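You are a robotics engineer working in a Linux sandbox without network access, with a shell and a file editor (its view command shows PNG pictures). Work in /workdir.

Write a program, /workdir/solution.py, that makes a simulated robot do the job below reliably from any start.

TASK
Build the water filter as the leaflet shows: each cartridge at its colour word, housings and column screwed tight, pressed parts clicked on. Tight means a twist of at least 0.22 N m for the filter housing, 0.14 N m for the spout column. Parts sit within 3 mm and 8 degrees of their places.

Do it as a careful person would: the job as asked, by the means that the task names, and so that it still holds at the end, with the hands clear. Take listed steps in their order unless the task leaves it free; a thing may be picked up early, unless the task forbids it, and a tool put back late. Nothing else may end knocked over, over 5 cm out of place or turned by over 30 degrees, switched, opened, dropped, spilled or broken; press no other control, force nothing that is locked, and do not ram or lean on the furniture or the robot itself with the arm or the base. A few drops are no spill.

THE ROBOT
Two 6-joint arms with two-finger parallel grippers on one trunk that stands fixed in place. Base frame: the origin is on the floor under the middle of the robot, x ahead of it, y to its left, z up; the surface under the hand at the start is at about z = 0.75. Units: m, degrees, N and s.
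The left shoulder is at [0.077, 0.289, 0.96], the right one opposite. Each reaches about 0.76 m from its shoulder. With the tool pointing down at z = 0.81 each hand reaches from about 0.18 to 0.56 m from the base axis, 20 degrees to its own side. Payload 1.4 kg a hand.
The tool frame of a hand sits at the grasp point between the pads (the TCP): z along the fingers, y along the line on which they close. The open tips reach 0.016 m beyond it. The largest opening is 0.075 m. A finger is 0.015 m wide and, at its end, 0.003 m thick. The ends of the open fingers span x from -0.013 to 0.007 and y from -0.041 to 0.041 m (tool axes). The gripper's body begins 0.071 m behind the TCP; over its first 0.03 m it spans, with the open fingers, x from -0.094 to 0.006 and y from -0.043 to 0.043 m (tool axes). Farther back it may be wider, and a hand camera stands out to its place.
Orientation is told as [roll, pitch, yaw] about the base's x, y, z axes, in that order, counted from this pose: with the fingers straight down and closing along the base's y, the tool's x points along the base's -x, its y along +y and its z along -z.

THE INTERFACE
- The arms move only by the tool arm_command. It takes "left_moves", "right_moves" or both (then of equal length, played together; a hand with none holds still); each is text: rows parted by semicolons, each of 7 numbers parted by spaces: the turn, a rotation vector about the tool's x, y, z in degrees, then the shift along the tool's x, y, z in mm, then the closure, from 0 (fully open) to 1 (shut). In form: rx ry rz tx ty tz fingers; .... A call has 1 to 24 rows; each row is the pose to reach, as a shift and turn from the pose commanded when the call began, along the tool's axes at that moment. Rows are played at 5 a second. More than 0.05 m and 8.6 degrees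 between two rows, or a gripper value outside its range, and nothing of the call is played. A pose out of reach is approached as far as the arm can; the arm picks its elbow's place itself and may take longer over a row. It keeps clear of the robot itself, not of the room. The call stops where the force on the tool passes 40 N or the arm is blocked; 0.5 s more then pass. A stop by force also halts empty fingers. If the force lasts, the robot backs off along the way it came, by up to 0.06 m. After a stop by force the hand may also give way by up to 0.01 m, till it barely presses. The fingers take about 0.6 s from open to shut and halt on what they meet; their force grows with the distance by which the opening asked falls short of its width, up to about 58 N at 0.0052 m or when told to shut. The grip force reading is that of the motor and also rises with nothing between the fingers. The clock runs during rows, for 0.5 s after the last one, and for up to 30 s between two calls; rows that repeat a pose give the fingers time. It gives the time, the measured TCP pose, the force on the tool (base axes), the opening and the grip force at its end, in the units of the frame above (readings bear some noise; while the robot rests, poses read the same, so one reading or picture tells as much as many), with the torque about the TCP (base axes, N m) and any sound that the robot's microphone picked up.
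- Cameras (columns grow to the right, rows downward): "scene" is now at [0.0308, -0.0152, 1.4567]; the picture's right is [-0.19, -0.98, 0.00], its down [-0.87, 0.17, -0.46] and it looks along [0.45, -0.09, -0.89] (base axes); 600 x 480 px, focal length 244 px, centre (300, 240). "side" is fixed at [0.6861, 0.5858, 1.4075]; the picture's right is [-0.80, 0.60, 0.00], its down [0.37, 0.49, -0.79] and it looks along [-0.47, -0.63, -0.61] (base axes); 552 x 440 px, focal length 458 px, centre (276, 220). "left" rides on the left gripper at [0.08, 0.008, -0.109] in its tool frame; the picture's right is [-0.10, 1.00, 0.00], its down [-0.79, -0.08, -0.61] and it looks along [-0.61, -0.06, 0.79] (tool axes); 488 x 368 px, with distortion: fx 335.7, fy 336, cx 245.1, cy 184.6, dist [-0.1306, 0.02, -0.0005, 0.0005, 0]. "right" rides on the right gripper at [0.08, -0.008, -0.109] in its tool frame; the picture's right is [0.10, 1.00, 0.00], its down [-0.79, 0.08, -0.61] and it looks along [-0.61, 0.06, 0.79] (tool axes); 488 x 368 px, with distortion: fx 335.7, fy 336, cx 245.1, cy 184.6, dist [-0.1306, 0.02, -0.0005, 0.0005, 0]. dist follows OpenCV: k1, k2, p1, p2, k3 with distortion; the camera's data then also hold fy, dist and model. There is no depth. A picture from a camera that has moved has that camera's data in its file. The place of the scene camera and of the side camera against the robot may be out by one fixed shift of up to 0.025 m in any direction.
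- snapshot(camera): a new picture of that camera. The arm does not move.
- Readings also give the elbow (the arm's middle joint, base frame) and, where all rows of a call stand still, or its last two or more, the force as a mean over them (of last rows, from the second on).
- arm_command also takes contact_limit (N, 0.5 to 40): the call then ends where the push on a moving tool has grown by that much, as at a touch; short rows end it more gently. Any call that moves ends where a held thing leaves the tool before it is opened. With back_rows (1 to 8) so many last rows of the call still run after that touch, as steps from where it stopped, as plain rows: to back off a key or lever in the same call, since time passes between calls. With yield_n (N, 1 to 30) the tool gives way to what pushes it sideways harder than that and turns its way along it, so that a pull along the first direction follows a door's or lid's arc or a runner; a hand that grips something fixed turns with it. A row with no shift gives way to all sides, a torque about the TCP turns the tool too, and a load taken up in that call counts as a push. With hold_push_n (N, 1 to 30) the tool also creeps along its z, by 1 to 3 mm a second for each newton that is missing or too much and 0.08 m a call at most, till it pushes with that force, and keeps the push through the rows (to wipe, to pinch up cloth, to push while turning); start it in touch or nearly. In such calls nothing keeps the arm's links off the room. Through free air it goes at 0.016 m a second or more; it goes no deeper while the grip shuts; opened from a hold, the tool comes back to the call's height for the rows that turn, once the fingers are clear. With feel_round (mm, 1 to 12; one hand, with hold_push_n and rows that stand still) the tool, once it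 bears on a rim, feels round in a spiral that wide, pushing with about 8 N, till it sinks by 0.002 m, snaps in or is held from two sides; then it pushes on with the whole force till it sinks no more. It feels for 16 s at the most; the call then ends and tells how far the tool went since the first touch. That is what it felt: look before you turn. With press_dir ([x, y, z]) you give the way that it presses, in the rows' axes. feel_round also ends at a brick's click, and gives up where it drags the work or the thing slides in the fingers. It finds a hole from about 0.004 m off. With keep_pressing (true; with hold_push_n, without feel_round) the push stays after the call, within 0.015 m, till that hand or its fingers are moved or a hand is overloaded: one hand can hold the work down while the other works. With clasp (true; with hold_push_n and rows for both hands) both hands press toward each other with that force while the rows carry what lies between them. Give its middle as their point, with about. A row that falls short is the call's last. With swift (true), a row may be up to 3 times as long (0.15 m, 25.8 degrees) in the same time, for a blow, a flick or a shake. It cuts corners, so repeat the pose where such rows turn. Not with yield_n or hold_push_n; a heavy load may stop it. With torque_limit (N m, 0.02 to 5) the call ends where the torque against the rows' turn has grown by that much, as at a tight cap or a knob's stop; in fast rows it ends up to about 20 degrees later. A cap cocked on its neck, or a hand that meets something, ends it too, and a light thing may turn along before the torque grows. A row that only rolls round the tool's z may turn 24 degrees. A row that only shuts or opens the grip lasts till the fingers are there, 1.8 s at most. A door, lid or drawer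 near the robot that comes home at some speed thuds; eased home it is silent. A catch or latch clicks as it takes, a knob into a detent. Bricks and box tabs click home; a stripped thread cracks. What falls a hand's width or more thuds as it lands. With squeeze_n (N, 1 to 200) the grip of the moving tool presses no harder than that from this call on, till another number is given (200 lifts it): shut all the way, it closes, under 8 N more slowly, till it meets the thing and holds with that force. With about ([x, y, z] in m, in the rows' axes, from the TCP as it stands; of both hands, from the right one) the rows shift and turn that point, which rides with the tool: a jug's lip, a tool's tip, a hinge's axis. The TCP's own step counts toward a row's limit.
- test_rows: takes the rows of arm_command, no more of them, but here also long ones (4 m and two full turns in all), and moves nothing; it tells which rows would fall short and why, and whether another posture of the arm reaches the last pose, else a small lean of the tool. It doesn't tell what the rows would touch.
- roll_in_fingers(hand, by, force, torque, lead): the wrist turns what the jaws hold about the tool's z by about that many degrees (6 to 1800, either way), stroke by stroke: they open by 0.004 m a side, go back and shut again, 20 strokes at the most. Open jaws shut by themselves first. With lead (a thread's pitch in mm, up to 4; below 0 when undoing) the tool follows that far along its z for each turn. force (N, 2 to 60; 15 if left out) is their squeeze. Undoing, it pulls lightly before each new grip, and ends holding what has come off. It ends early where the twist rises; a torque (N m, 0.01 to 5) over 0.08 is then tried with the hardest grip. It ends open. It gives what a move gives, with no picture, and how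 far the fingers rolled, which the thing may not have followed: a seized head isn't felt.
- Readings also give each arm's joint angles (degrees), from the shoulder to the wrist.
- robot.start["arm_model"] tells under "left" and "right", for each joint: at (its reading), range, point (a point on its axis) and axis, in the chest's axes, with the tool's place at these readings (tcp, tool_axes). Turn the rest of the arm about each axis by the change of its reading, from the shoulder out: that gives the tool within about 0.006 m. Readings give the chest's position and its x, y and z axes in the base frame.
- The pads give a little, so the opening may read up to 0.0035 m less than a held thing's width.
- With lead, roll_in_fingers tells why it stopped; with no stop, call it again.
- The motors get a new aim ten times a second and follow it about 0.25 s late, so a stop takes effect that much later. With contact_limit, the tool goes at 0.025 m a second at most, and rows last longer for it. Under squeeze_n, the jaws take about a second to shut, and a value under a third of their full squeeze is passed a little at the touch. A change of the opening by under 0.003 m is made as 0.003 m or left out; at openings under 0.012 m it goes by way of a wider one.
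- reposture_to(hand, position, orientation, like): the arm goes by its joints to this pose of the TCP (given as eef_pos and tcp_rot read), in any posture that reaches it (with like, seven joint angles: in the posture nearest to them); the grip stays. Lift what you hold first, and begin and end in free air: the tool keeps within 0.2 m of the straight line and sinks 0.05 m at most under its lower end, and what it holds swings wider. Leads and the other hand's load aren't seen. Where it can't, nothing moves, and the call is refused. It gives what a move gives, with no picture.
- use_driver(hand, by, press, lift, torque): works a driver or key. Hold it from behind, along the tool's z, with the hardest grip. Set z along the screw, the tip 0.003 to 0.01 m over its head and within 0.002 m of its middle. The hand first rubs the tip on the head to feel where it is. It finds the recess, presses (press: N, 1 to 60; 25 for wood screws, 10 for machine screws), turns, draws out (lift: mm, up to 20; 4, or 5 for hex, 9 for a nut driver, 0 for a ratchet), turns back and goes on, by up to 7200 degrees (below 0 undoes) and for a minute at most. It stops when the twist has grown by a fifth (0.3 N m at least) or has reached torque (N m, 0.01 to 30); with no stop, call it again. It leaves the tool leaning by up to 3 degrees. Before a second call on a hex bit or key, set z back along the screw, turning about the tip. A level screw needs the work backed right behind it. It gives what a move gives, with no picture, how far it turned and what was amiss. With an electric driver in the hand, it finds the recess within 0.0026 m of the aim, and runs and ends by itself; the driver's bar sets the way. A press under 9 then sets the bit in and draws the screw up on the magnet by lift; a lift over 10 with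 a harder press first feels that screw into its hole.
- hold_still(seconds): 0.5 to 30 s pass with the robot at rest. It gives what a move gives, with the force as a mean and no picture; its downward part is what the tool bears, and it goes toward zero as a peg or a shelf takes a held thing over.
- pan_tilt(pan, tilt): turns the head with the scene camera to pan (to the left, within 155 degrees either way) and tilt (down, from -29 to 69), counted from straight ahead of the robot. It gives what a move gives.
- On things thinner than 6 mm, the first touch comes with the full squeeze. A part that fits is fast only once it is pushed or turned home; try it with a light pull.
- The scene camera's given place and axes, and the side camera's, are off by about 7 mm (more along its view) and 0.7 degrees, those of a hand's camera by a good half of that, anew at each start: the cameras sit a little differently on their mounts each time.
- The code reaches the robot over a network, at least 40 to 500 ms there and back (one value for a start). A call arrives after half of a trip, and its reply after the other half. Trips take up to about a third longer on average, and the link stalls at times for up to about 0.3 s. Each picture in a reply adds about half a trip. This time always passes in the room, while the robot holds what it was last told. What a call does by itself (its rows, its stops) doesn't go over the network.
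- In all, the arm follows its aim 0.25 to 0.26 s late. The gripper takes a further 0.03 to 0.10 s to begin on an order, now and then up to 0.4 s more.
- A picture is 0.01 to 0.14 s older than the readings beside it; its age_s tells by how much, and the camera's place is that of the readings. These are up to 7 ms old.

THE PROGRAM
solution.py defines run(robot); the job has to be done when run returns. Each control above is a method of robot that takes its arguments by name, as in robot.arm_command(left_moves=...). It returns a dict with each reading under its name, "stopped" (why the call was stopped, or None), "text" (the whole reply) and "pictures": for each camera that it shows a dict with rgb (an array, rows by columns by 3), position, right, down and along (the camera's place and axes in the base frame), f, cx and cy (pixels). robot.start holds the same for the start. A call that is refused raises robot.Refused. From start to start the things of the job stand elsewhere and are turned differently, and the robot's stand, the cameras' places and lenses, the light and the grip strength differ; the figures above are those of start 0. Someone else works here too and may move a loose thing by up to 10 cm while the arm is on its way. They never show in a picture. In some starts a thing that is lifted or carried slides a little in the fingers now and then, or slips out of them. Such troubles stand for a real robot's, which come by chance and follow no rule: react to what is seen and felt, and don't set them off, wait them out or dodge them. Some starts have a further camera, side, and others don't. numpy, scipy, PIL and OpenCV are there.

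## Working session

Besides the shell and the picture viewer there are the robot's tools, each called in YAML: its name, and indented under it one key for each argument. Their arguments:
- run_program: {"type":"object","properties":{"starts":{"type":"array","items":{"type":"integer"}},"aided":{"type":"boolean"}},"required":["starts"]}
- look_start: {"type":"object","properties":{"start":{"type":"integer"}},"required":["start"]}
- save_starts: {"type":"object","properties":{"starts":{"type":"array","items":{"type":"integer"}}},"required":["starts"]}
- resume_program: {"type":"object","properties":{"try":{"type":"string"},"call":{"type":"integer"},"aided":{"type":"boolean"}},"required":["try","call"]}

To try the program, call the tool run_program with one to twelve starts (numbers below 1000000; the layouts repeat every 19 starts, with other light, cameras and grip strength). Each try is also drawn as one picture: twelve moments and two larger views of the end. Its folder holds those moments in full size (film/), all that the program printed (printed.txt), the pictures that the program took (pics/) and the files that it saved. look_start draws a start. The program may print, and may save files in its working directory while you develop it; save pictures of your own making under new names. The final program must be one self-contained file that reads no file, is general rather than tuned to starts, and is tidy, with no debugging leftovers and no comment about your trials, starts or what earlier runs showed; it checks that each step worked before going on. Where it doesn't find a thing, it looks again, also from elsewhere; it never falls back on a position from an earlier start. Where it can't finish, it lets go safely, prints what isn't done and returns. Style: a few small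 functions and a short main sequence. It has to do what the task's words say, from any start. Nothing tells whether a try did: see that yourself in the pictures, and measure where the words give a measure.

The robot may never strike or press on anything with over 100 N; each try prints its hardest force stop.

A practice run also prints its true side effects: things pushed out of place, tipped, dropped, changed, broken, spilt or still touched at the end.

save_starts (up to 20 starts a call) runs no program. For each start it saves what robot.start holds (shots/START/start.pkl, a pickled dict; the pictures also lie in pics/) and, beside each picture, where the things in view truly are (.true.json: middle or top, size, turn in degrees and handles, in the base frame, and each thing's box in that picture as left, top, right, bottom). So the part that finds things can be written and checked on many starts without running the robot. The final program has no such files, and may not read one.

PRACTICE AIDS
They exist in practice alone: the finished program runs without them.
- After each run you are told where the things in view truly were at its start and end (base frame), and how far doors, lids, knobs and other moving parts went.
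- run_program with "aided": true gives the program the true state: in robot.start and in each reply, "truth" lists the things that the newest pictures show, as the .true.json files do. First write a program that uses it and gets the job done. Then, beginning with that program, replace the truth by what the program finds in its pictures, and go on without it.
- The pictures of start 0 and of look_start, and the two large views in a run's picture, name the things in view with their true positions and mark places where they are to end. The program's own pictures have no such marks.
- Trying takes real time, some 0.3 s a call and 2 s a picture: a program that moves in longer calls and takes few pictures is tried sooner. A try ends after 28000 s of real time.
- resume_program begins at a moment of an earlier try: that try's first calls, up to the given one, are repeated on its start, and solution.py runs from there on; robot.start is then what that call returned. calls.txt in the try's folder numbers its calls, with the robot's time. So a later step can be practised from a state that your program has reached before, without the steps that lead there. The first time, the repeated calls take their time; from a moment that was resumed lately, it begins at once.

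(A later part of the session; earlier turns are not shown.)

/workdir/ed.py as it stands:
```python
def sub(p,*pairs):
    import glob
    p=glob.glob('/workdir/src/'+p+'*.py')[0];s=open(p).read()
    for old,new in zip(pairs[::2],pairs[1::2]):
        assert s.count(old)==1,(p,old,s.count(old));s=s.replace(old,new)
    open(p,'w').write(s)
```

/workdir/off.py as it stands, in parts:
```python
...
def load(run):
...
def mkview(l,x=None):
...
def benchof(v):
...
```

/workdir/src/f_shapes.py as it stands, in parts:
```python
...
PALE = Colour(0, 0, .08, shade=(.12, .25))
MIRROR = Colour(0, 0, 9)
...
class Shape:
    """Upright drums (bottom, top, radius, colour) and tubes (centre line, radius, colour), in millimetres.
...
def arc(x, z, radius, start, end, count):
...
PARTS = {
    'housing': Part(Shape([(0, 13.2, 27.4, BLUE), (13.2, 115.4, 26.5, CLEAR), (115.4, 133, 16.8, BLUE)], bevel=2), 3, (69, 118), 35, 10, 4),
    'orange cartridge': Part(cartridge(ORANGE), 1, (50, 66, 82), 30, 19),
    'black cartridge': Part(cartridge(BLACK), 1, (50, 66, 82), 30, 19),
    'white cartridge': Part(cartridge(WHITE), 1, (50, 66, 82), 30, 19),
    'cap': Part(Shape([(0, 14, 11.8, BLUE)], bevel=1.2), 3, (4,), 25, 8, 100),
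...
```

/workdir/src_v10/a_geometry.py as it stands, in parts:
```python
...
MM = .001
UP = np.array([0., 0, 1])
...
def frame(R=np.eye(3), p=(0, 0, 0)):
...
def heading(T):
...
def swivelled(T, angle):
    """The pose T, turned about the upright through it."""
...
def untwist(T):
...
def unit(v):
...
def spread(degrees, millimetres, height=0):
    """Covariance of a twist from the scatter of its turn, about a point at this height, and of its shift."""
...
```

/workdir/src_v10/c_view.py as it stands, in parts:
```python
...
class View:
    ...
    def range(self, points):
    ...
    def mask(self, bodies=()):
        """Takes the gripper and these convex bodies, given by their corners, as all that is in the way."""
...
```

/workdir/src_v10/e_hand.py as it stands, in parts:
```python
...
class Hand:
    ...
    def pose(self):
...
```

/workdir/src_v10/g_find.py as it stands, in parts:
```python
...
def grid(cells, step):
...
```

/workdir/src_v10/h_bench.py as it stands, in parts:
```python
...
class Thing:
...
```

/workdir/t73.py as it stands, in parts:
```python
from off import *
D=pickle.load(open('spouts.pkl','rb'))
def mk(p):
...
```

```bash
cd /workdir && python3 - <<'EOF'
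from ed import sub
sub('f_','''Shape([(0, 27, 9.6, MIRROR), (27, 29.5, 7, PALE), (29.5, 62, 4.1, MIRROR)],
                        [(arc(21, 67.5, 21, 180, 90, 7) + [(x, 0, 88.5) for x in range(25, 47, 4)] + arc(50, 75.5, 13, 90, 0, 8)
                          + [(63, 0, z) for z in (72, 69, 66, 63)], 4, MIRROR)])''','''Shape([(0, 26.6, 9.7, MIRROR), (26.6, 29.1, 7, PALE), (29.1, 60, 4.25, MIRROR)],
                        [(arc(24.5, 62.1, 24.5, 180, 90, 10) + [(x, 0, 86.6) for x in range(28, 49, 4)] + arc(50.2, 74.1, 12.5, 90, 0, 8)
                          + [(62.7, 0, z) for z in (71, 67.5, 64, 61)], 4.2, MIRROR)])''')
EOF
cat > t74.py <<'EOF'
from off import *
import multiprocessing as mp
D=pickle.load(open('spouts.pkl','rb'));sh=PARTS['spout'].shape
say=lambda *a:None;fitted=lambda *a:None
if 'B' in sys.argv[1]: sh.core=sh
if 'O' in sys.argv[1]: Shape.hook_ends=lambda s,e:[]
G=[g for g in grips('spout')][0]
def one(a):
    r,k=a;l=D[r][k];v=mkview(l);f=[f for f in v.fits if f[0]=='spout'][0]
    b=benchof(v);b.things=[t for t in b.things if t.kind!='spout'];th=Thing('spout',f[2]);b.things.append(th)
    ref=f[2]
    if k==3: v.pose=f[4]
    b.mask(v,ref,sh)
    for _ in range(2): ref=fit(v,sh,ref,spread(1,5),ref)[0]
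    ray=unit(ref[:3,3]-v.pose[:3,3]);out=[]
    if k>=2:
        for d in (0*ray,3*ray,-3*ray,UP*4,UP*10,UP*20,np.array([2.5,0,-2]),np.array([-2.5,0,-2])):
            th.put(frame(p=d*MM)@ref);T,q=in_fingers(b,v,th,G);out.append([*((T-ref)[:3,3]*1000),np.degrees(norm(untwist(inv(ref)@T)[:3])),q])
    else:
        for d,ang in ((f[1][:3,3]*1000-ref[:3,3]*1000,0),((4,3,0),4),((-4,-3,0),-4),((8,-6,0),-7),((-8,6,0),7))[:5 if k==0 else 3]:
            T0=swivelled(frame(p=np.array(d)*MM*(1 if k==0 else .6))@ref,rad(ang*(1 if k==0 else .5)));th.put(T0);ok=locate(b,v,th,grid(15,2*MM) if k==0 else ());T=th.pose()
            out.append([*((T-ref)[:3,3]*1000),np.degrees(heading(inv(ref)@T)),ok])
    return r,k,np.array(out)
with mp.Pool(2) as P: R=P.map(one,[(r,k) for r in list(D)[::int(sys.argv[2])] for k in range(4)])
for k in range(4):
    A=np.array([a for r,kk,a in R if kk==k]);e=norm(A[...,:3],axis=2)
    print(k,'median',np.median(e,0).round(1),'max',e.max(0).round(1),'>2.5:',(e>2.5).sum(0),'ang max',abs(A[...,3]).max(0).round(1),'q',A[...,4].min(0).round(2))
EOF
for m in O A B; do echo $m; timeout 280 python3 t74.py $m 2; done
```

```text
O
    #820 fit spout  q 0.61 seen 0.78 [-0.1 -0.   0.1] [4.5 0.1 1.3] z 755.0
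    #778 fit spout  q 0.58 seen 0.66 [-0.2 -0.2 -0.1] [ 0.  -0.6  0.6] z 866.6
    #820 fit spout  q 0.61 seen 0.78 [ 0.1 -0.  -3.9] [-2.9 -3.1  0.6] z 754.3
    #778 fit spout  q 0.59 seen 0.68 [-0.4  0.8  0.1] [ 0.2 -2.1  2.8] z 868.7
    #820 fit spout  q 0.62 seen 0.78 [-0.3 -0.   4.1] [4.7 2.9 1.1] z 754.8
    #778 fit spout  q 0.54 seen 0.67 [ 0.  -0.3 -0.1] [ 0.3 -0.8  1.2] z 864.8
    #820 fit spout  q 0.61 seen 0.78 [-0.5 -0.   7.1] [-6.6  5.9  0.2] z 753.9
    #778 fit spout  q 0.58 seen 0.66 [-0.4 -0.3 -0.4] [ 0.3 -2.1  2.6] z 866.2
    #820 fit spout  q 0.62 seen 0.78 [ 0.3  0.  -6.8] [ 8.4 -6.1  1.5] z 755.2
    #823 fit spout  q 0.70 seen 0.93 [ 0.   0.1 -0.1] [-0.2  0.   2.3] z 756.0
    #778 fit spout  q 0.59 seen 0.68 [-0.3  0.8  0. ] [-0.3  0.1  0. ] z 868.3
    #823 fit spout  q 0.70 seen 0.93 [ 0.1  0.1 -2.1] [-2.4 -1.7  2.3] z 756.0
    #778 fit spout  q 0.57 seen 0.68 [-0.5  1.1 -0.1] [-0.2 -0.7  1. ] z 869.3
    #823 fit spout  q 0.70 seen 0.93 [-0.1  0.1  1.9] [2.3 1.9 2.4] z 756.1
    #778 fit spout  q 0.57 seen 0.68 [-0.3  0.6  0. ] [ 0.2 -2.1 -1.2] z 868.7
    #778 fit spout  q 0.51 seen 0.69 [-0.4  0.4 -0.5] [-0.  -0.6 -3.2] z 866.7
    #826 fit spout  q 0.70 seen 0.65 [-0.1 -0.1 -0.1] [ 0.1  0.  -0.1] z 792.3
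    #778 fit spout  q 0.56 seen 0.67 [-0.3  0.8  0.3] [ 0.5 -3.9 -4.8] z 871.2
    #826 fit spout  q 0.70 seen 0.65 [-0.  0. -0.] [ 0.  0. -0.] z 792.4
    #778 fit spout  q 0.51 seen 0.67 [-0.5  0.4 -0.5] [-0.  -0.7 -9.1] z 866.9
    #826 fit spout  q 0.70 seen 0.65 [-0.  -0.  -0.1] [-1.6 -0.1  1.7] z 791.9
    #778 fit spout  q 0.35 seen 0.45 [-0.5 -0.   9.4] [-1.  -1.3 -0.8] z 885.2
    #826 fit spout  q 0.69 seen 0.65 [-0.1 -0.3 -0.2] [-2.1 -0.   2. ] z 792.2
    #778 fit spout  q 0.59 seen 0.66 [-0.1 -0.2  0.1] [  0.1  -0.7 -19.2] z 866.8
    #778 fit spout  q 0.44 seen 0.67 [-0.2  0.7 -3.5] [0.1 1.5 0.4] z 864.3
    #826 fit spout  q 0.69 seen 0.65 [-0.  0. -0.] [ 1.9  0.1 -1.9] z 792.6
    #778 fit spout  q 0.44 seen 0.91 [-1.3  2.2  1.5] [ -0.    2.  -27.5] z 836.5
    #826 fit spout  q 0.69 seen 0.65 [-0.   0.1  0. ] [ 2.   0.1 -2. ] z 792.5
    #778 fit spout  q 0.57 seen 0.70 [0.2 0.1 0.1] [2.4 0.5 1.4] z 865.4
    #826 fit spout  q 0.68 seen 0.65 [-0.  -0.1 -0. ] [-0.3 -0.  -3.6] z 792.8
    #778 fit spout  q 0.59 seen 0.69 [0.1 0.1 0.2] [2.5 0.1 2. ] z 865.9
    #826 fit spout  q 0.68 seen 0.65 [-0.1 -0.2 -0.1] [-0.  0. -4.] z 792.4
    #826 fit spout  q 0.55 seen 0.50 [-0.5  0.1 -0.4] [-0.5 -0.  -0.8] z 801.6
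    #690 fit spout  q 0.56 seen 0.75 [-0.1  0.   0.1] [ 1.9 -0.6 -0.1] z 753.6
    #826 fit spout  q 0.68 seen 0.65 [-0.1 -0.2 -0.1] [  0.    0.  -10.1] z 792.3
    #690 fit spout  q 0.56 seen 0.76 [ 0.1  0.1 -3.9] [-5.  -3.  -0.8] z 752.9
    #826 fit spout  q 0.60 seen 0.41 [-0.5 -0.1  4.4] [-2.6  1.1 -0.1] z 812.3
    #690 fit spout  q 0.36 seen 0.74 [-0.1 -0.   2.6] [ 0.2  1.9 -0.1] z 753.6
    #826 fit spout  q 0.70 seen 0.65 [-0.  -0.1 -0.1] [ -0.   0. -20.] z 792.4
    #690 fit spout  q 0.47 seen 0.77 [-0.6  0.   5.9] [-7.8  5.5 -2. ] z 751.7
    #826 fit spout  q 0.71 seen 0.65 [-0.  -0.  -0.1] [-2.  -0.   1.5] z 791.9
    #690 fit spout  q 0.35 seen 0.75 [ 0. -0. -2.] [ 4.6 -6.2 -0.2] z 753.5
    #826 fit spout  q 0.67 seen 0.65 [-0.1 -0.2 -0.2] [-2.5  0.   2. ] z 792.4
    #693 fit spout  q 0.65 seen 1.00 [0.1 0.  0.1] [-0.3  0.1  1.1] z 754.8
    #693 fit spout  q 0.65 seen 1.00 [ 0.2  0.  -1.9] [-1.7 -1.9  1. ] z 754.7
    #826 fit spout  q 0.69 seen 0.65 [0. 0. 0.] [2.6 0.  1.9] z 792.3
    #693 fit spout  q 0.64 seen 1.00 [-0.  0.  2.] [2.9 1.7 1.3] z 755.0
    #826 fit spout  q 0.68 seen 0.66 [0.3 0.4 0.4] [ 2.5 -0.1  2.1] z 792.5
    #696 fit spout  q 0.78 seen 0.68 [ 0.   0.5 -0. ] [ 0.6 -0.  -0.1] z 788.2
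    #829 fit spout  q 0.70 seen 0.67 [0.1 0.  0.2] [-0.3  0.   0.3] z 859.8
    #696 fit spout  q 0.78 seen 0.69 [0.1 1.  0.1] [ 1.  -0.1 -0.4] z 787.9
    #829 fit spout  q 0.66 seen 0.67 [-0.  -0.3  0. ] [-0.9  0.   1. ] z 860.4
    #696 fit spout  q 0.79 seen 0.69 [ 0.1  0.4 -0. ] [-0.7 -0.2  0.9] z 787.1
    #829 fit spout  q 0.61 seen 0.67 [ 0.1 -0.1 -0.1] [-0.2 -0.2  0.3] z 857.4
    #696 fit spout  q 0.78 seen 0.69 [ 0.  1. -0.] [-0.4 -0.1  1. ] z 787.2
    #829 fit spout  q 0.63 seen 0.63 [-0.1 -2.7 -0.3] [-0.5 -0.1 -0.1] z 857.0
    #696 fit spout  q 0.77 seen 0.66 [-0.   0.4  0. ] [ 1.7  0.1 -1.4] z 789.1
    #829 fit spout  q 0.65 seen 0.67 [-0.  -0.2  0.2] [ 0.3  0.2 -0.6] z 861.1
    #696 fit spout  q 0.78 seen 0.69 [0.1 1.6 0.1] [ 3.2  0.1 -2.4] z 788.1
    #829 fit spout  q 0.65 seen 0.67 [-0.1 -0.3  0.1] [ 0.7  0.2 -1.1] z 860.6
    #696 fit spout  q 0.72 seen 0.66 [-0.1  0.4 -0.1] [-0.4 -0.  -2.8] z 789.5
    #829 fit spout  q 0.68 seen 0.67 [-0.  -0.3  0.2] [-1.5  0.1 -2.4] z 861.0
    #696 fit spout  q 0.77 seen 0.69 [0.1 1.2 0.1] [ 1.2 -0.  -4.6] z 787.7
    #829 fit spout  q 0.69 seen 0.67 [0.1 0.  0.2] [-0.3 -0.  -3.7] z 859.8
    #696 fit spout  q 0.54 seen 0.56 [ 0.  -0.   0.2] [-0.7  0.1 -1.2] z 797.1
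    #829 fit spout  q 0.45 seen 0.53 [ 0.5 -0.2 -1. ] [ 0.9 -2.2 -1.3] z 868.2
    #829 fit spout  q 0.67 seen 0.67 [-0.1 -0.1 -0. ] [-0.7  0.1 -9.3] z 860.2
    #696 fit spout  q 0.77 seen 0.69 [0.1 1.3 0. ] [  1.3  -0.1 -10.4] z 787.9
    #829 fit spout  q 0.31 seen 0.32 [-0.4  0.5  0.1] [3.3 0.1 1.7] z 881.1
    #696 fit spout  q 0.36 seen 0.27 [-0.   0.   2.7] [2.6 0.2 0.9] z 809.2
    #829 fit spout  q 0.66 seen 0.67 [-0.1 -0.1  0. ] [ -0.9   0.  -19. ] z 860.5
    #696 fit spout  q 0.39 seen 0.36 [0.1 4.8 1.9] [4.4 0.1 3.2] z 811.5
    #829 fit spout  q 0.61 seen 0.67 [ 0.1 -0.2 -0. ] [-0.8 -0.1  0. ] z 857.5
    #696 fit spout  q 0.78 seen 0.69 [ 0.1  0.3 -0. ] [-1.2 -0.   0.8] z 787.1
    #696 fit spout  q 0.79 seen 0.69 [ 0.1  1.  -0. ] [-0.7 -0.1  0.9] z 787.2
    #829 fit spout  q 0.65 seen 0.61 [-0.5 -3.2 -0.7] [-0.8  0.1 -0.8] z 856.7
    #696 fit spout  q 0.78 seen 0.68 [0.  0.7 0. ] [3.3 0.  1.3] z 787.6
    #829 fit spout  q 0.68 seen 0.67 [0.1 0.2 0.2] [ 2.6 -0.   2. ] z 859.4
    #696 fit spout  q 0.77 seen 0.70 [0.1 1.5 0.1] [ 3.4 -0.   1.8] z 788.1
    #829 fit spout  q 0.69 seen 0.67 [-0.1 -0.4  0.1] [1.  0.2 3.5] z 860.9
    #699 fit spout  q 0.60 seen 0.64 [ 0.  -0.2  0.1] [-0.8 -0.   0.7] z 869.5
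    #769 fit spout  q 0.59 seen 0.73 [ 0.1  0.  -0.3] [ 3.4 -0.3  0.5] z 754.2
    #699 fit spout  q 0.62 seen 0.61 [ 0.2 -2.7  0.2] [-3.3 -0.3  2. ] z 870.8
    #769 fit spout  q 0.63 seen 0.73 [ 0.3  0.1 -4.7] [-4.  -2.8 -0.3] z 753.4
    #699 fit spout  q 0.59 seen 0.62 [ 0.1  0.1 -0.1] [-0.8 -0.1  1.2] z 867.7
    #769 fit spout  q 0.63 seen 0.73 [-0.1  0.1  3.4] [3.5 3.2 0.5] z 754.2
    #699 fit spout  q 0.64 seen 0.61 [-0.  -2.7 -0.2] [-4.4 -0.3  3.6] z 870.1
    #769 fit spout  q 0.63 seen 0.73 [-0.3  0.1  6.2] [-7.5  6.2 -1. ] z 752.7
    #699 fit spout  q 0.57 seen 0.64 [ 0.2 -0.6  0.1] [-0.1 -0.2 -0.6] z 870.5
    #769 fit spout  q 0.63 seen 0.73 [ 0.5  0.  -7.5] [ 7.1 -5.8  1. ] z 754.7
    #772 fit spout  q 0.59 seen 0.90 [ 0.2  0.  -0.3] [0.6 0.9 2.1] z 755.8
    #699 fit spout  q 0.61 seen 0.59 [-0.  -3.7 -0.2] [-2.1 -0.1  0.2] z 871.3
    #772 fit spout  q 0.58 seen 0.90 [ 0.3  0.  -2.3] [-0.2 -1.7  1.8] z 755.5
    #699 fit spout  q 0.58 seen 0.64 [ 0.3 -0.5  0.3] [-2.1 -0.2 -2.1] z 870.7
    #772 fit spout  q 0.46 seen 0.91 [0.  0.1 1.5] [3.3 1.9 0.9] z 754.6
    #699 fit spout  q 0.62 seen 0.61 [ 0.3 -2.6  0.2] [-3.2 -0.3 -2. ] z 870.8
    #699 fit spout  q 0.50 seen 0.61 [ 0.3 -0.7 -0.1] [-4.  -1.  -3.9] z 874.9
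    #775 fit spout  q 0.66 seen 0.66 [-0.1 -0.2 -0.1] [ 0.1  0.  -0.1] z 789.5
    #699 fit spout  q 0.61 seen 0.61 [-0.1 -2.6 -0. ] [-3.5 -0.1 -7.7] z 871.1
    #775 fit spout  q 0.66 seen 0.66 [-0.1 -0.3 -0.1] [-0.  -0.  -0.1] z 789.5
    #699 fit spout  q 0.39 seen 0.31 [-0.1 -0.   0.4] [ 0.8  0.3 -0.1] z 888.8
    #775 fit spout  q 0.64 seen 0.67 [ 0.   0.3 -0.1] [-0.4 -0.2  0.4] z 787.8
    #699 fit spout  q 0.41 seen 0.46 [0.5 1.8 1.1] [ 0.7  0.2 -5.9] z 882.9
    #775 fit spout  q 0.66 seen 0.66 [-0.1 -0.3 -0.1] [-1.7 -0.1  1.7] z 789.1
    #699 fit spout  q 0.60 seen 0.62 [ 0.1  0.1 -0.1] [-1.3  0.   0.9] z 867.8
    #775 fit spout  q 0.66 seen 0.66 [-0.1  0.2  0. ] [ 0.6  0.2 -0.7] z 791.0
    #775 fit spout  q 0.71 seen 0.68 [0.  1.9 0.4] [-1.   0.1  1.5] z 793.2
    #699 fit spout  q 0.61 seen 0.58 [ 0.2 -2.5 -0.1] [-4.8 -0.4  3.2] z 870.0
    #775 fit spout  q 0.66 seen 0.66 [-0.1  0.4 -0. ] [-1.1 -0.  -2.6] z 790.9
    #699 fit spout  q 0.52 seen 0.61 [ 0.1 -0.3 -0.5] [ 0.7 -0.8 -0.4] z 866.4
    #775 fit spout  q 0.65 seen 0.66 [-0.  -0.4 -0.1] [ 0.2 -0.  -4.3] z 789.2
    #699 fit spout  q 0.62 seen 0.59 [ 0.2 -3.9  0.1] [-2.1 -0.3  4.7] z 871.5
    #775 fit spout  q 0.66 seen 0.66 [-0.2  1.1  0.3] [-4.4  0.  -5.1] z 794.4
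    #775 fit spout  q 0.65 seen 0.66 [-0.1 -0.4 -0.1] [  0.3   0.  -10.3] z 789.2
    #714 fit spout  q 0.52 seen 0.76 [ 0.   0.  -0.2] [ 1.7 -1.5 -1.1] z 752.6
    #775 fit spout  q 0.53 seen 0.26 [-0.   0.3  3.8] [2.  0.3 1.9] z 811.5
    #714 fit spout  q 0.54 seen 0.76 [ 0.2  0.  -4.4] [-6.2 -2.9 -2. ] z 751.7
    #775 fit spout  q 0.65 seen 0.66 [-0.  -0.5 -0.1] [  0.3   0.  -20.4] z 789.2
    #714 fit spout  q 0.51 seen 0.77 [-0.3  0.   2.9] [ 1.7  2.9 -1.3] z 752.4
    #714 fit spout  q 0.53 seen 0.77 [-0.4  0.   6.6] [-10.    6.   -2.2] z 751.5
    #775 fit spout  q 0.65 seen 0.67 [ 0.   0.2 -0.2] [-0.8 -0.   0.3] z 787.8
    #714 fit spout  q 0.53 seen 0.76 [ 0.4  0.  -7.3] [ 5.  -5.9 -1.1] z 752.6
    #775 fit spout  q 0.65 seen 0.66 [-0.1 -0.3 -0.2] [-2.   0.   1.5] z 789.0
    #717 fit spout  q 0.61 seen 0.96 [0.1 0.  0. ] [ 0.9 -0.   0.8] z 754.5
    #775 fit spout  q 0.66 seen 0.67 [-0.  0. -0.] [2.8 0.  1.6] z 789.1
    #717 fit spout  q 0.61 seen 0.96 [ 0.2  0.  -2. ] [-0.8 -1.8  0.9] z 754.6
    #775 fit spout  q 0.71 seen 0.68 [0.2 2.5 0.6] [-0.5 -0.1  5.8] z 793.4
    #717 fit spout  q 0.59 seen 0.96 [-0.2  0.1  1.8] [2.  1.9 2. ] z 755.7
    #720 fit spout  q 0.56 seen 0.65 [0.1 0.1 0.1] [ 0.2 -0.  -0.2] z 788.3
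    #770 fit spout  q 0.61 seen 0.90 [ 0.1  0.2 -0. ] [ 0.8 -0.1  1.8] z 755.5
    #720 fit spout  q 0.53 seen 0.59 [-0.1 -4.7  0.2] [-3.8  0.1  1. ] z 789.5
    #770 fit spout  q 0.61 seen 0.90 [ 0.3  0.1 -2. ] [-0.5 -1.8  1.6] z 755.3
    #720 fit spout  q 0.57 seen 0.64 [-0.   0.1 -0.1] [-0.1 -0.1  0.4] z 786.4
    #770 fit spout  q 0.47 seen 0.91 [0.1 0.1 1.9] [0.7 1.5 0.5] z 754.2
    #720 fit spout  q 0.52 seen 0.64 [ 0.2 -0.7  0. ] [ 2.  -0.2 -2.8] z 783.3
    #774 fit spout  q 0.72 seen 0.68 [0.2 0.3 0.2] [ 0.  -0.1  0.2] z 791.8
    #720 fit spout  q 0.58 seen 0.64 [ 0.  -0.3  0. ] [ 0.2  0.1 -0.4] z 790.4
    #774 fit spout  q 0.74 seen 0.68 [0.2 0.2 0.1] [ 0.1 -0.  -0.1] z 791.6
    #720 fit spout  q 0.57 seen 0.74 [0.5 2.5 3.9] [ 2.7  0.1 -2.7] z 788.1
    #720 fit spout  q 0.58 seen 0.63 [ 0.  -0.6  0.1] [-2.4 -0.1 -1.3] z 791.1
    #774 fit spout  q 0.71 seen 0.67 [ 0.3 -0.   0.1] [-1.7 -0.3  1.9] z 791.3
    #774 fit spout  q 0.72 seen 0.68 [0.2 0.1 0.1] [-1.7 -0.2  2. ] z 791.4
    #720 fit spout  q 0.51 seen 0.60 [-0.1 -4.1 -0.1] [-1.3  0.  -5.3] z 787.1
    #774 fit spout  q 0.74 seen 0.67 [0.2 0.1 0.3] [ 1.3  0.2 -1.4] z 792.5
    #720 fit spout  q 0.63 seen 0.64 [-0.4  0.4  0. ] [-5.4  0.2 -3.4] z 795.1
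    #774 fit spout  q 0.73 seen 0.68 [0.2 0.2 0.1] [ 2.1  0.1 -2.2] z 791.7
    #720 fit spout  q 0.59 seen 0.63 [ 0.  -1.7  0.2] [-2.3  0.  -8.4] z 790.1
    #774 fit spout  q 0.72 seen 0.68 [ 0.2 -0.   0.4] [-1.2 -0.  -2.8] z 792.9
    #720 fit spout  q 0.46 seen 0.36 [-0.4  0.4 -0. ] [2.5 0.1 1.3] z 809.7
    #774 fit spout  q 0.73 seen 0.68 [0.3 0.3 0.5] [-0.6 -0.1 -3.3] z 792.3
    #720 fit spout  q 0.48 seen 0.35 [-0.5  1.3 -0.1] [1.9 0.  2. ] z 810.4
    #774 fit spout  q 0.53 seen 0.68 [ 0.  -0.5  0.4] [-2.8  0.  -6.4] z 795.3
    #720 fit spout  q 0.57 seen 0.64 [-0.1  0.3 -0.2] [-0.8  0.   0.1] z 786.5
    #774 fit spout  q 0.73 seen 0.67 [0.2 0.  0.1] [-0.  -0.1 -9.9] z 791.7
    #720 fit spout  q 0.48 seen 0.61 [-0.  -3.4 -0.1] [-2.1  0.  -0.9] z 785.6
    #774 fit spout  q 0.54 seen 0.38 [-0.4  0.1  4.8] [-3.   0.9 -0.4] z 811.2
    #720 fit spout  q 0.56 seen 0.65 [ 0.   0.2 -0. ] [ 2.9 -0.   1.5] z 787.9
    #720 fit spout  q 0.62 seen 0.67 [-0.2  2.7 -0.1] [0.6 0.2 5.8] z 792.3
    #774 fit spout  q 0.44 seen 0.43 [-0.8 -4.7  5.1] [-2.6  1.3  2. ] z 813.6
    #774 fit spout  q 0.72 seen 0.67 [0.1 0.2 0. ] [-1.8 -0.1  1.4] z 791.0
    #723 fit spout  q 0.59 seen 0.63 [ 0.  -0.2 -0.1] [-0.1 -0.1  0.1] z 868.6
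    #774 fit spout  q 0.73 seen 0.67 [0.2 0.1 0. ] [-2.2 -0.1  1.8] z 791.4
    #723 fit spout  q 0.62 seen 0.63 [-0.2 -0.4 -0.4] [-0.5 -0.1  0.6] z 869.1
    #774 fit spout  q 0.74 seen 0.67 [0.2 0.1 0.2] [ 2.2 -0.   2.3] z 792.0
    #723 fit spout  q 0.61 seen 0.64 [-0.  -0.2 -0.1] [-1.3 -0.1  1.7] z 867.7
    #774 fit spout  q 0.72 seen 0.69 [0.4 0.3 0.4] [ 2.5 -0.1  2.1] z 791.7
    #723 fit spout  q 0.60 seen 0.63 [-0.2 -0.3 -0.4] [-1.9 -0.2  2.8] z 868.8
    #723 fit spout  q 0.60 seen 0.61 [-0.3 -0.  -0.2] [ 0.6  0.2 -1. ] z 870.0
    #777 fit spout  q 0.62 seen 0.68 [-0.   0.2 -0.1] [-0.1  0.   0.1] z 865.5
    #723 fit spout  q 0.61 seen 0.63 [-0.3 -0.3 -0.3] [ 0.8  0.1 -1.4] z 869.6
    #777 fit spout  q 0.61 seen 0.68 [0.2 1.7 0.4] [-0.8  0.1  1.8] z 867.2
    #723 fit spout  q 0.59 seen 0.61 [-0.3 -0.1 -0.6] [-0.8 -0.4 -1.9] z 870.6
    #777 fit spout  q 0.61 seen 0.68 [ 0.2 -0.4  0.2] [-1.4 -0.1  1.6] z 864.6
    #723 fit spout  q 0.62 seen 0.61 [-0.2 -0.3 -0.6] [-0.2 -0.4 -2.8] z 869.8
    #777 fit spout  q 0.63 seen 0.67 [ 0.2 -0.5  0.2] [-1.7 -0.1  1.9] z 864.9
    #723 fit spout  q 0.35 seen 0.54 [-0.5  0.4 -0.5] [ 0.3 -0.3 -1.4] z 877.1
    #777 fit spout  q 0.64 seen 0.67 [-0.1  1.   0.2] [ 0.6  0.2 -0.6] z 867.1
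    #723 fit spout  q 0.62 seen 0.63 [-0.2 -0.5 -0.2] [-0.4  0.1 -9.8] z 868.7
    #777 fit spout  q 0.61 seen 0.68 [0.1 0.7 0.2] [ 1.4  0.1 -1.6] z 866.2
    #723 fit spout  q 0.48 seen 0.47 [-0.3 -0.1  3. ] [ 0.7 -0.4 -0.1] z 888.4
    #777 fit spout  q 0.60 seen 0.68 [-0.   0.8  0.2] [-1.2  0.1 -2.2] z 867.2
    #723 fit spout  q 0.52 seen 0.52 [ 0.1 11.5 -0.3] [11.9 -0.7 -6.9] z 881.6
    #723 fit spout  q 0.61 seen 0.64 [ 0.  -0.  -0.2] [-2.1 -0.1  1.3] z 867.8
    #777 fit spout  q 0.61 seen 0.68 [ 0.2 -0.4  0.2] [ 0.2 -0.  -4.6] z 864.8
    #723 fit spout  q 0.59 seen 0.63 [-0.4 -0.7 -0.6] [-2.7  0.   2. ] z 868.5
    #777 fit spout  q 0.60 seen 0.69 [-0.   1.1  0.5] [-2.4  0.3 -6.7] z 868.7
    #777 fit spout  q 0.61 seen 0.68 [0.2 1.7 0.3] [-0.4  0.  -8.5] z 866.8
    #723 fit spout  q 0.63 seen 0.64 [ 0.   0.  -0.1] [2.7 0.  1.5] z 868.0
    #777 fit spout  q 0.23 seen 0.44 [-0.2 -0.1  1.2] [-1.5  0.7 -0.9] z 884.5
    #723 fit spout  q 0.43 seen 0.85 [ 0.1  1.4 -1.8] [  1.4  -0.2 -22.4] z 844.2
    #777 fit spout  q 0.62 seen 0.68 [ 0.1 -0.4  0.1] [  0.3   0.  -20.6] z 864.8
    #744 fit spout  q 0.67 seen 0.65 [0. 0. 0.] [2.  0.5 0.3] z 754.0
    #777 fit spout  q 0.61 seen 0.68 [ 0.2 -0.4  0.2] [-1.9 -0.1  1.1] z 864.4
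< truncated lines 195-1387 >
... 0.71 seen 0.69 [-0. -0. -0.] [ 0.  0. -0.] z 788.5
    #151 fit spout  q 0.65 seen 0.61 [-0. -0. -0.] [ 0.  0. -4.] z 862.6
    #152 fit spout  q 0.71 seen 0.69 [ 0. -0. -0.] [ 0.1 -0.  -0.1] z 788.5
    #151 fit spout  q 0.57 seen 0.65 [-0.6  0.9 -0.3] [-3.4  0.2 -6. ] z 866.6
    #152 fit spout  q 0.71 seen 0.69 [-0.   0.  -0.1] [-1.8 -0.2  1.9] z 788.3
    #151 fit spout  q 0.66 seen 0.62 [ 0.1 -0.   0.1] [ -0.  -0. -10.] z 862.7
    #152 fit spout  q 0.71 seen 0.69 [0. 0. 0.] [-1.8 -0.2  1.9] z 788.3
    #151 fit spout  q 0.39 seen 0.45 [-0.4  0.6  0. ] [-3.3  0.4 -0.8] z 881.8
    #152 fit spout  q 0.69 seen 0.70 [-0.2 -0.3  0.1] [ 0.4  0.2 -0.7] z 790.0
    #151 fit spout  q 0.66 seen 0.61 [ 0. -0.  0.] [ -0.1  -0.  -20. ] z 862.7
    #152 fit spout  q 0.71 seen 0.69 [ 0. -0.  0.] [ 2.1  0.2 -2.2] z 788.5
    #151 fit spout  q 0.64 seen 0.62 [0. 0. 0.] [-2.3  0.   1.8] z 862.5
    #152 fit spout  q 0.69 seen 0.70 [-0.2 -0.3  0. ] [-1.6  0.  -2.6] z 789.9
    #151 fit spout  q 0.65 seen 0.61 [-0.  0. -0.] [-2.4  0.   1.9] z 862.6
    #152 fit spout  q 0.71 seen 0.69 [-0. -0. -0.] [-0. -0. -4.] z 788.6
    #151 fit spout  q 0.65 seen 0.61 [-0.  -0.1 -0. ] [ 2.4 -0.   1.9] z 862.6
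    #152 fit spout  q 0.41 seen 0.64 [-0.5  0.6  0.1] [-2.8 -0.2 -4.9] z 793.7
    #151 fit spout  q 0.65 seen 0.61 [ 0. -0.  0.] [ 2.5 -0.   2. ] z 862.6
    #152 fit spout  q 0.71 seen 0.69 [-0.   0.1 -0. ] [  0.3   0.  -10.3] z 788.3
    #144 fit spout  q 0.62 seen 0.62 [-0.  -0.1  0.2] [ 3.3 -1.6  2. ] z 755.7
    #152 fit spout  q 0.43 seen 0.38 [-0.2 -0.   7. ] [ 3.1 -0.1  2.1] z 810.7
    #144 fit spout  q 0.63 seen 0.62 [ 0.2 -0.1 -3.8] [-1.5 -3.1  1.7] z 755.4
    #152 fit spout  q 0.73 seen 0.68 [-0.1  0.  -0.1] [  0.1   0.  -20. ] z 788.5
    #144 fit spout  q 0.61 seen 0.62 [-0.3 -0.1  4.1] [6.1 2.9 2.2] z 755.9
    #152 fit spout  q 0.71 seen 0.69 [ 0.  0. -0.] [-2.3 -0.   1.8] z 788.3
    #144 fit spout  q 0.61 seen 0.63 [-0.5 -0.1  6.8] [-4.7  5.9  0.9] z 754.6
    #152 fit spout  q 0.71 seen 0.69 [-0.  0. -0.] [-2.4  0.   1.9] z 788.5
    #144 fit spout  q 0.64 seen 0.62 [ 0.3 -0.1 -6.8] [ 9.8 -6.1  2.6] z 756.3
    #152 fit spout  q 0.70 seen 0.69 [-0.  -0.1  0. ] [2.4 0.  2. ] z 788.6
    #147 fit spout  q 0.71 seen 0.92 [ 0.1 -0.2 -0. ] [-0.5  0.1  2.7] z 756.4
    #152 fit spout  q 0.68 seen 0.68 [-0.1 -0.2  0. ] [1.5 0.  2.7] z 789.3
    #147 fit spout  q 0.71 seen 0.92 [ 0.2 -0.2 -2. ] [-1.8 -1.8  2.7] z 756.4
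    #154 fit spout  q 0.62 seen 0.68 [-0.  -0.1  0. ] [-0.1  0.   0. ] z 864.5
    #147 fit spout  q 0.71 seen 0.92 [ 0.  -0.3  2. ] [3.  1.8 2.7] z 756.4
    #154 fit spout  q 0.54 seen 0.70 [-0.1 -0.5 -0.2] [ 0.2  0.1 -0.4] z 864.0
    #150 fit spout  q 0.67 seen 0.64 [ 0.  -0.1  0. ] [-0.1  0.  -0. ] z 787.9
    #154 fit spout  q 0.60 seen 0.69 [ 0.1 -0.8 -0.4] [-0.1 -0.2  0. ] z 862.2
    #150 fit spout  q 0.67 seen 0.64 [ 0.  -0.1  0. ] [-0.1  0.  -0. ] z 787.9
    #154 fit spout  q 0.62 seen 0.70 [-0.1 -0.9 -0.5] [-0.9 -0.2  0.9] z 863.0
    #150 fit spout  q 0.67 seen 0.64 [ 0. -0.  0.] [-1.9 -0.2  2. ] z 787.8
    #154 fit spout  q 0.60 seen 0.68 [-0.1 -0.1  0. ] [ 1.3  0.2 -1.6] z 865.1
    #150 fit spout  q 0.67 seen 0.64 [ 0.  -0.1 -0. ] [-2.1 -0.2  2. ] z 787.8
    #154 fit spout  q 0.60 seen 0.68 [-0.  -0.2  0. ] [ 1.7  0.2 -2.1] z 864.7
    #150 fit spout  q 0.65 seen 0.63 [-0.  -0.1  0.1] [ 1.2  0.2 -1.3] z 788.8
    #154 fit spout  q 0.58 seen 0.68 [-0.2 -0.1 -0.1] [-0.8 -0.  -2.9] z 865.5
    #150 fit spout  q 0.67 seen 0.64 [ 0. -0.  0.] [ 2.   0.2 -2.1] z 788.0
    #154 fit spout  q 0.61 seen 0.70 [-0.2 -1.1 -0.5] [ 0.6  0.1 -5.2] z 863.2
    #150 fit spout  q 0.61 seen 0.63 [ 0.1 -0.2  0.3] [-1.6 -0.1 -2.3] z 789.6
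    #154 fit spout  q 0.47 seen 0.69 [-0.5 -0.5  0.2] [-3.1 -0.  -6.7] z 867.8
    #150 fit spout  q 0.67 seen 0.64 [ 0. -0. -0.] [ 0. -0. -4.] z 787.9
    #154 fit spout  q 0.60 seen 0.68 [0. 0. 0.] [-0.1 -0.  -9.9] z 864.6
    #150 fit spout  q 0.44 seen 0.58 [-0.1  2.3  0.8] [-1.   0.1 -2.6] z 795.4
    #154 fit spout  q 0.34 seen 0.35 [-0.4  0.6  3.8] [3.9 0.2 2.2] z 886.7
    #150 fit spout  q 0.67 seen 0.64 [ 0.  -0.1  0. ] [ -0.1  -0.  -10. ] z 787.9
    #154 fit spout  q 0.59 seen 0.68 [-0.  -0.1 -0. ] [ -0.1   0.  -19.9] z 864.5
    #150 fit spout  q 0.41 seen 0.40 [-0.  -0.1  0.9] [ 0.1 -0.1 -1.4] z 806.6
    #154 fit spout  q 0.55 seen 0.69 [ 0.  -0.5 -0.3] [-1.5  0.   0.8] z 863.3
    #150 fit spout  q 0.67 seen 0.64 [-0.  -0.1 -0. ] [ -0.    0.  -20.1] z 787.8
    #154 fit spout  q 0.59 seen 0.69 [ 0.  -0.8 -0.4] [-1.3  0.1  0.3] z 862.8
    #150 fit spout  q 0.67 seen 0.64 [ 0. -0. -0.] [-2.3  0.   1.7] z 787.6
    #154 fit spout  q 0.61 seen 0.68 [ 0.  -0.2  0. ] [2.6 0.  1.8] z 864.3
    #150 fit spout  q 0.67 seen 0.64 [ 0.  -0.1  0. ] [-2.5  0.   1.9] z 787.8
    #154 fit spout  q 0.61 seen 0.70 [-0.1 -0.9 -0.4] [3.2 0.1 0.6] z 863.1
    #150 fit spout  q 0.67 seen 0.64 [-0.  -0.1 -0. ] [2.5 0.  1.9] z 787.8
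    #150 fit spout  q 0.67 seen 0.64 [ 0. -0.  0.] [2.4 0.  2. ] z 788.0
    #159 fit spout  q 0.58 seen 0.70 [ 0.  -0.2  0.1] [ 3.  -0.2  1.8] z 755.5
    #159 fit spout  q 0.59 seen 0.70 [ 0.2 -0.2 -3.9] [-2.1 -3.   1.5] z 755.2
    #165 fit spout  q 0.69 seen 0.70 [0.  0.1 0. ] [0.1 0.  0.1] z 787.0
    #165 fit spout  q 0.68 seen 0.70 [0.  0.1 0. ] [ 0.2  0.  -0.1] z 786.8
    #159 fit spout  q 0.60 seen 0.70 [-0.2 -0.2  4. ] [5.4 3.  2.2] z 755.9
    #165 fit spout  q 0.70 seen 0.70 [0.1 0.  0. ] [-2.  -0.2  2.1] z 786.8
    #159 fit spout  q 0.54 seen 0.70 [-0.4 -0.   7. ] [-5.6  6.1  0.1] z 753.8
    #165 fit spout  q 0.69 seen 0.70 [0.  0.1 0. ] [-1.8 -0.2  2.2] z 786.8
    #159 fit spout  q 0.40 seen 0.64 [ 0.4 -0.  -6.6] [ 6.4 -5.7  0.9] z 754.6
    #162 fit spout  q 0.66 seen 0.92 [ 0.1 -0.2 -0.1] [-1.1 -0.4  3.7] z 757.4
    #165 fit spout  q 0.70 seen 0.71 [ 0. -0.  0.] [ 1.7  0.1 -1.8] z 787.3
    #162 fit spout  q 0.66 seen 0.92 [ 0.2 -0.2 -1.9] [-2.  -1.6  3.7] z 757.4
    #165 fit spout  q 0.68 seen 0.71 [-0.   0.1 -0. ] [ 2.1  0.2 -2.1] z 786.9
    #162 fit spout  q 0.55 seen 0.93 [0.1 0.1 1.6] [4.5 1.7 1.6] z 755.3
    #165 fit spout  q 0.68 seen 0.71 [0.1 0.  0.1] [-0.1 -0.1 -3.8] z 787.1
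    #735 fit spout  q 0.54 seen 0.92 [ 0.4  0.1 -0.2] [-1.2  0.3  3. ] z 756.7
    #165 fit spout  q 0.70 seen 0.71 [-0.   0.1 -0. ] [ 0.1 -0.  -3.9] z 786.9
    #735 fit spout  q 0.58 seen 0.90 [ 0.5  0.1 -2.3] [-2.1 -1.5  3.4] z 757.1
    #165 fit spout  q 0.56 seen 0.68 [-0.6  0.  -0.4] [-2.7 -0.2 -5.9] z 791.0
    #735 fit spout  q 0.39 seen 0.85 [ 0.1 -0.   1.6] [1.9 2.  1.1] z 754.8
    #165 fit spout  q 0.70 seen 0.70 [0.1 0.1 0. ] [ 0.1 -0.1 -9.9] z 787.0
    #738 fit spout  q 0.67 seen 0.64 [0.1 0.1 0.1] [ 0. -0.  0.] z 792.4
    #165 fit spout  q 0.47 seen 0.58 [-0.4  0.6  2.5] [ 1.3 -0.5 -2.4] z 804.5
    #738 fit spout  q 0.68 seen 0.63 [0.  0.1 0.1] [-0.1 -0.   0.2] z 792.5
    #165 fit spout  q 0.70 seen 0.70 [0.1 0.1 0. ] [ -0.   -0.1 -19.8] z 787.1
    #738 fit spout  q 0.67 seen 0.65 [-0.1 -0.1 -0.1] [-1.8 -0.1  2. ] z 792.2
    #165 fit spout  q 0.69 seen 0.70 [0.1 0.1 0.1] [-2.3 -0.   2. ] z 786.8
    #738 fit spout  q 0.67 seen 0.65 [-0.1 -0.  -0. ] [-1.9 -0.1  2.2] z 792.4
    #165 fit spout  q 0.69 seen 0.70 [0.1 0.1 0. ] [-2.4 -0.1  2.2] z 787.0
    #738 fit spout  q 0.67 seen 0.63 [-0.   0.2  0. ] [ 1.7  0.1 -1.8] z 792.9
    #165 fit spout  q 0.68 seen 0.71 [ 0. -0.  0.] [ 2.5 -0.   2. ] z 786.9
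    #738 fit spout  q 0.66 seen 0.64 [-0.   0.1  0. ] [ 1.9  0.1 -2. ] z 792.6
    #165 fit spout  q 0.69 seen 0.70 [0.  0.1 0. ] [ 2.6 -0.   2. ] z 786.9
    #738 fit spout  q 0.63 seen 0.61 [-0.2 -0.1 -0. ] [-0.8  0.1 -3.2] z 793.2
    #167 fit spout  q 0.51 seen 0.72 [ 0.2  0.1 -0. ] [ 0.4 -0.3 -0.1] z 863.6
    #738 fit spout  q 0.66 seen 0.64 [0.  0.1 0. ] [ 0.1 -0.  -3.9] z 792.5
    #167 fit spout  q 0.49 seen 0.72 [ 0.1  0.2 -0. ] [ 0.4 -0.2 -0.1] z 863.6
    #738 fit spout  q 0.39 seen 0.66 [-0.7  0.5 -0.6] [-0.3  0.1 -3.5] z 798.9
    #738 fit spout  q 0.67 seen 0.65 [0. 0. 0.] [  0.1  -0.  -10. ] z 792.3
    #167 fit spout  q 0.49 seen 0.70 [ 0.1 -0.4 -0.1] [-0.7 -0.4  1.2] z 862.5
    #738 fit spout  q 0.43 seen 0.49 [-0.1  0.1  3.5] [-0.9  0.1 -1.2] z 811.2
    #167 fit spout  q 0.50 seen 0.70 [ 0.1 -0.4  0. ] [-0.9 -0.3  1.4] z 862.7
    #738 fit spout  q 0.68 seen 0.63 [0.1 0.2 0.1] [  0.   -0.  -19.9] z 792.5
    #167 fit spout  q 0.48 seen 0.70 [-0.   0.1 -0.2] [ 1.5 -0.1 -1.4] z 864.7
    #738 fit spout  q 0.68 seen 0.65 [-0.   0.  -0.1] [-2.2  0.   1.8] z 792.2
    #167 fit spout  q 0.50 seen 0.71 [ 0.  -0.1  0.1] [ 1.7  0.2 -2.4] z 863.6
    #738 fit spout  q 0.66 seen 0.64 [0.  0.1 0. ] [-2.4  0.   2. ] z 792.4
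    #167 fit spout  q 0.49 seen 0.70 [-0.1 -0.  -0.2] [-0.7 -0.1 -3. ] z 864.6
    #738 fit spout  q 0.65 seen 0.64 [ 0. -0.  0.] [ 2.3 -0.   2.1] z 792.5
    #167 fit spout  q 0.51 seen 0.72 [0.1 0.1 0.1] [ 0.3 -0.1 -4.1] z 863.6
    #738 fit spout  q 0.68 seen 0.63 [0.1 0.2 0.1] [ 2.2 -0.   2.4] z 792.8
    #167 fit spout  q 0.36 seen 0.72 [-0.7 -0.6  0.2] [-4.6 -0.3 -2.1] z 871.6
    #741 fit spout  q 0.58 seen 0.64 [0.1 0.4 0.2] [ 0.1 -0.   0. ] z 870.2
    #167 fit spout  q 0.52 seen 0.70 [-0.  -0.5  0. ] [  0.6   0.  -10.9] z 862.8
    #741 fit spout  q 0.56 seen 0.62 [0.2 0.8 0.3] [ 0.2 -0.1  0.2] z 870.4
    #167 fit spout  q 0.25 seen 0.51 [-0.2 -0.5 -0.1] [-1.  -0.1 -0.2] z 883.5
    #741 fit spout  q 0.56 seen 0.64 [0.3 0.5 0.2] [-0.8 -0.3  1.3] z 869.2
    #167 fit spout  q 0.52 seen 0.72 [0.1 0.1 0.1] [  0.2  -0.1 -20. ] z 863.7
    #741 fit spout  q 0.55 seen 0.63 [0.3 0.7 0.4] [-1.4 -0.4  2.2] z 870.0
    #167 fit spout  q 0.50 seen 0.71 [ 0.2 -0.3 -0.2] [-1.5 -0.3  1.2] z 862.9
    #741 fit spout  q 0.59 seen 0.62 [0.  0.2 0.2] [ 1.2  0.2 -1.5] z 871.1
    #167 fit spout  q 0.49 seen 0.70 [ 0.2 -0.5  0. ] [-1.8 -0.3  1.1] z 862.8
    #741 fit spout  q 0.58 seen 0.63 [0.1 0.3 0.1] [ 1.5  0.2 -1.7] z 870.9
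    #167 fit spout  q 0.51 seen 0.72 [0.  0.1 0. ] [ 2.7 -0.1  1.9] z 863.6
    #741 fit spout  q 0.59 seen 0.62 [-0.   0.1  0.2] [-0.5 -0.  -3.1] z 871.1
    #167 fit spout  q 0.50 seen 0.71 [ 0.  -0.1  0.1] [ 2.2 -0.   2.2] z 863.8
    #741 fit spout  q 0.58 seen 0.62 [0.3 0.8 0.3] [ 0.3 -0.1 -3.9] z 870.3
    #697 fit spout  q 0.64 seen 0.69 [-0.2  0.1 -0.1] [ 3.4 -3.6 -0.7] z 753.0
    #741 fit spout  q 0.38 seen 0.64 [-0.1  0.4 -0.9] [-0.9 -1.3 -1.9] z 878.4
    #741 fit spout  q 0.58 seen 0.64 [0.2 0.5 0.3] [ 0.  -0.1 -9.8] z 870.5
    #697 fit spout  q 0.66 seen 0.70 [ 0.1  0.1 -4.3] [-4.7 -3.1 -1.9] z 751.8
    #741 fit spout  q 0.42 seen 0.40 [-0.6  0.1 -4.6] [ 4.   1.7 -0.1] z 890.2
    #697 fit spout  q 0.60 seen 0.70 [-0.5  0.2  3.2] [ 3.5  2.9 -1.8] z 751.9
    #741 fit spout  q 0.56 seen 0.62 [0.3 0.8 0.3] [  0.3  -0.1 -19.9] z 870.3
    #697 fit spout  q 0.66 seen 0.71 [-0.6  0.2  6.7] [-8.2  5.9 -2.4] z 751.3
    #741 fit spout  q 0.56 seen 0.63 [0.3 0.5 0.2] [-1.6 -0.   1. ] z 869.3
    #741 fit spout  q 0.56 seen 0.63 [0.3 0.8 0.3] [-2.2 -0.1  2.1] z 870.3
    #697 fit spout  q 0.34 seen 0.52 [ 0.1  0.1 -3.5] [-8.6 -9.6 -1.5] z 752.2
    #741 fit spout  q 0.59 seen 0.63 [0.  0.3 0.2] [2.5 0.1 2. ] z 870.2
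    #700 fit spout  q 0.53 seen 0.96 [ 0.1  0.1 -0.1] [ 0.3 -0.1  1.1] z 754.8
    #700 fit spout  q 0.53 seen 0.96 [ 0.3  0.  -1.9] [-1.9 -1.7  1.1] z 754.8
    #741 fit spout  q 0.58 seen 0.63 [0.1 0.4 0.2] [ 2.2 -0.1  2.6] z 870.8
    #700 fit spout  q 0.57 seen 0.95 [0.  0.1 2. ] [-1.   1.7  2.2] z 755.9
    #703 fit spout  q 0.73 seen 0.70 [0. 0. 0.] [ 0. -0. -0.] z 789.2
    #703 fit spout  q 0.73 seen 0.70 [-0.  0. -0.] [ 0. -0. -0.] z 789.2
    #703 fit spout  q 0.73 seen 0.70 [-0.  0. -0.] [-1.9 -0.2  2.1] z 789.1
    #703 fit spout  q 0.73 seen 0.70 [ 0.  0. -0.] [-2.  -0.2  2.1] z 789.2
    #703 fit spout  q 0.73 seen 0.70 [0. 0. 0.] [ 2.   0.1 -2.1] z 789.3
    #703 fit spout  q 0.74 seen 0.70 [ 0. -0. -0.] [ 2.1  0.1 -2.3] z 789.2
    #703 fit spout  q 0.73 seen 0.70 [0.  0.  0.1] [-0.1 -0.  -3.9] z 789.4
    #703 fit spout  q 0.73 seen 0.70 [0. 0. 0.] [ 0.1 -0.  -4. ] z 789.2
    #703 fit spout  q 0.45 seen 0.69 [0.1 0.8 0.6] [-3.1  0.1 -2.9] z 796.3
    #703 fit spout  q 0.73 seen 0.70 [ 0.  0. -0.] [  0.1  -0.  -10. ] z 789.2
    #703 fit spout  q 0.38 seen 0.47 [-0.4 -0.1  3.4] [0.6 0.3 2.2] z 811.5
    #703 fit spout  q 0.73 seen 0.70 [0. 0. 0.] [  0.1  -0.  -20. ] z 789.2
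    #703 fit spout  q 0.73 seen 0.70 [ 0.   0.1 -0.1] [-2.3 -0.   1.9] z 789.1
    #703 fit spout  q 0.73 seen 0.70 [0. 0. 0.] [-2.4 -0.   1.9] z 789.2
    #703 fit spout  q 0.73 seen 0.70 [0. 0. 0.] [ 2.5 -0.   2. ] z 789.2
    #703 fit spout  q 0.73 seen 0.70 [ 0. -0. -0.] [ 2.5 -0.   1.9] z 789.2
    #706 fit spout  q 0.68 seen 0.69 [-0.1 -0.1 -0. ] [-0.5  0.   0.7] z 868.3
    #706 fit spout  q 0.69 seen 0.69 [-0.   0.1 -0. ] [ 0.  -0.   0.2] z 867.8
    #706 fit spout  q 0.66 seen 0.69 [ 0.2  0.4 -0. ] [-0.7 -0.2  1.3] z 866.6
    #706 fit spout  q 0.66 seen 0.70 [0.1 0.2 0. ] [-1.2 -0.2  1.8] z 867.1
    #706 fit spout  q 0.68 seen 0.69 [-0.2 -0.1 -0. ] [ 1.2  0.2 -1.2] z 868.7
    #706 fit spout  q 0.67 seen 0.70 [0.1 0.1 0. ] [ 2.1  0.1 -2.4] z 867.5
    #706 fit spout  q 0.66 seen 0.69 [-0.3 -0.2 -0. ] [-1.   0.1 -2.6] z 869.0
    #706 fit spout  q 0.66 seen 0.70 [0.1 0.2 0. ] [ 0.6 -0.  -4.4] z 867.2
    #706 fit spout  q 0.49 seen 0.64 [-0.4  0.2 -0.9] [-2.  -1.  -5.4] z 872.2
    #706 fit spout  q 0.66 seen 0.70 [ 0.1  0.2 -0. ] [  0.4  -0.  -10.2] z 867.4
    #706 fit spout  q 0.46 seen 0.50 [-0.3 -0.1  3.7] [-0.  -0.3  0.2] z 887.7
    #706 fit spout  q 0.67 seen 0.70 [0.1 0.2 0. ] [  0.4  -0.  -20.2] z 867.4
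    #706 fit spout  q 0.66 seen 0.69 [ 0.2  0.4 -0. ] [-1.3 -0.1  0.9] z 866.5
    #706 fit spout  q 0.66 seen 0.69 [ 0.2  0.3 -0. ] [-1.5 -0.1  1.2] z 866.8
    #706 fit spout  q 0.66 seen 0.70 [0.1 0.1 0. ] [ 3.  -0.   1.6] z 867.2
    #706 fit spout  q 0.69 seen 0.69 [-0.1 -0.1 -0.1] [2.  0.  2.6] z 868.1
    #732 fit spout  q 0.61 seen 0.53 [ 0.2  0.  -0.4] [1.2 1.  0.7] z 754.4
    #732 fit spout  q 0.59 seen 0.56 [ 0.2 -0.1  0.2] [-3.2 -2.7 -0.7] z 753.0
    #732 fit spout  q 0.52 seen 0.56 [-0.3 -0.1  7.9] [ 4.7  3.2 -0.4] z 753.3
    #732 fit spout  q 0.55 seen 0.55 [-0.5 -0.1 10.8] [-6.8  6.2 -1.2] z 752.5
    #732 fit spout  q 0.50 seen 0.51 [ 0.2 -0.  -1. ] [ 7.5 -5.5  1.1] z 754.8
0 median [2.3 2.4 2.3 2.7 3.2] max [ 5.9  4.4  5.7  5.3 17. ] >2.5: [4 6 6 7 9] ang max [2.4 4.2 3.8 3.8 6. ] q [1. 1. 1. 1. 1.]
1 median [0.7 0.7 1.4] max [3.8 3.3 4.8] >2.5: [3 3 5] ang max [0.3 0.4 0.6] q [1. 1. 1.]
2 median [0.1 0.3 0.6 1.1 0.1 0.2 0.3 0.1] max [ 1.6  2.7  2.3  2.3  7.5 22.4  2.4  1.5] >2.5: [0 1 0 0 2 3 0 0] ang max [ 0.9  3.5  0.9  0.5  2.5 11.1  1.   0.9] q [0.6  0.6  0.57 0.55 0.44 0.43 0.57 0.59]
3 median [0.1 0.9 1.1 1.2 2.7 0.7 1.1 0.2] max [ 2.8  2.9  3.8  3.8  5.9 22.9  2.7  1.8] >2.5: [1 2 3 3 7 5 1 0] ang max [1.  0.9 2.1 1.4 1.1 4.7 0.7 1.1] q [0.51 0.49 0.45 0.49 0.47 0.25 0.5  0.51]
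```

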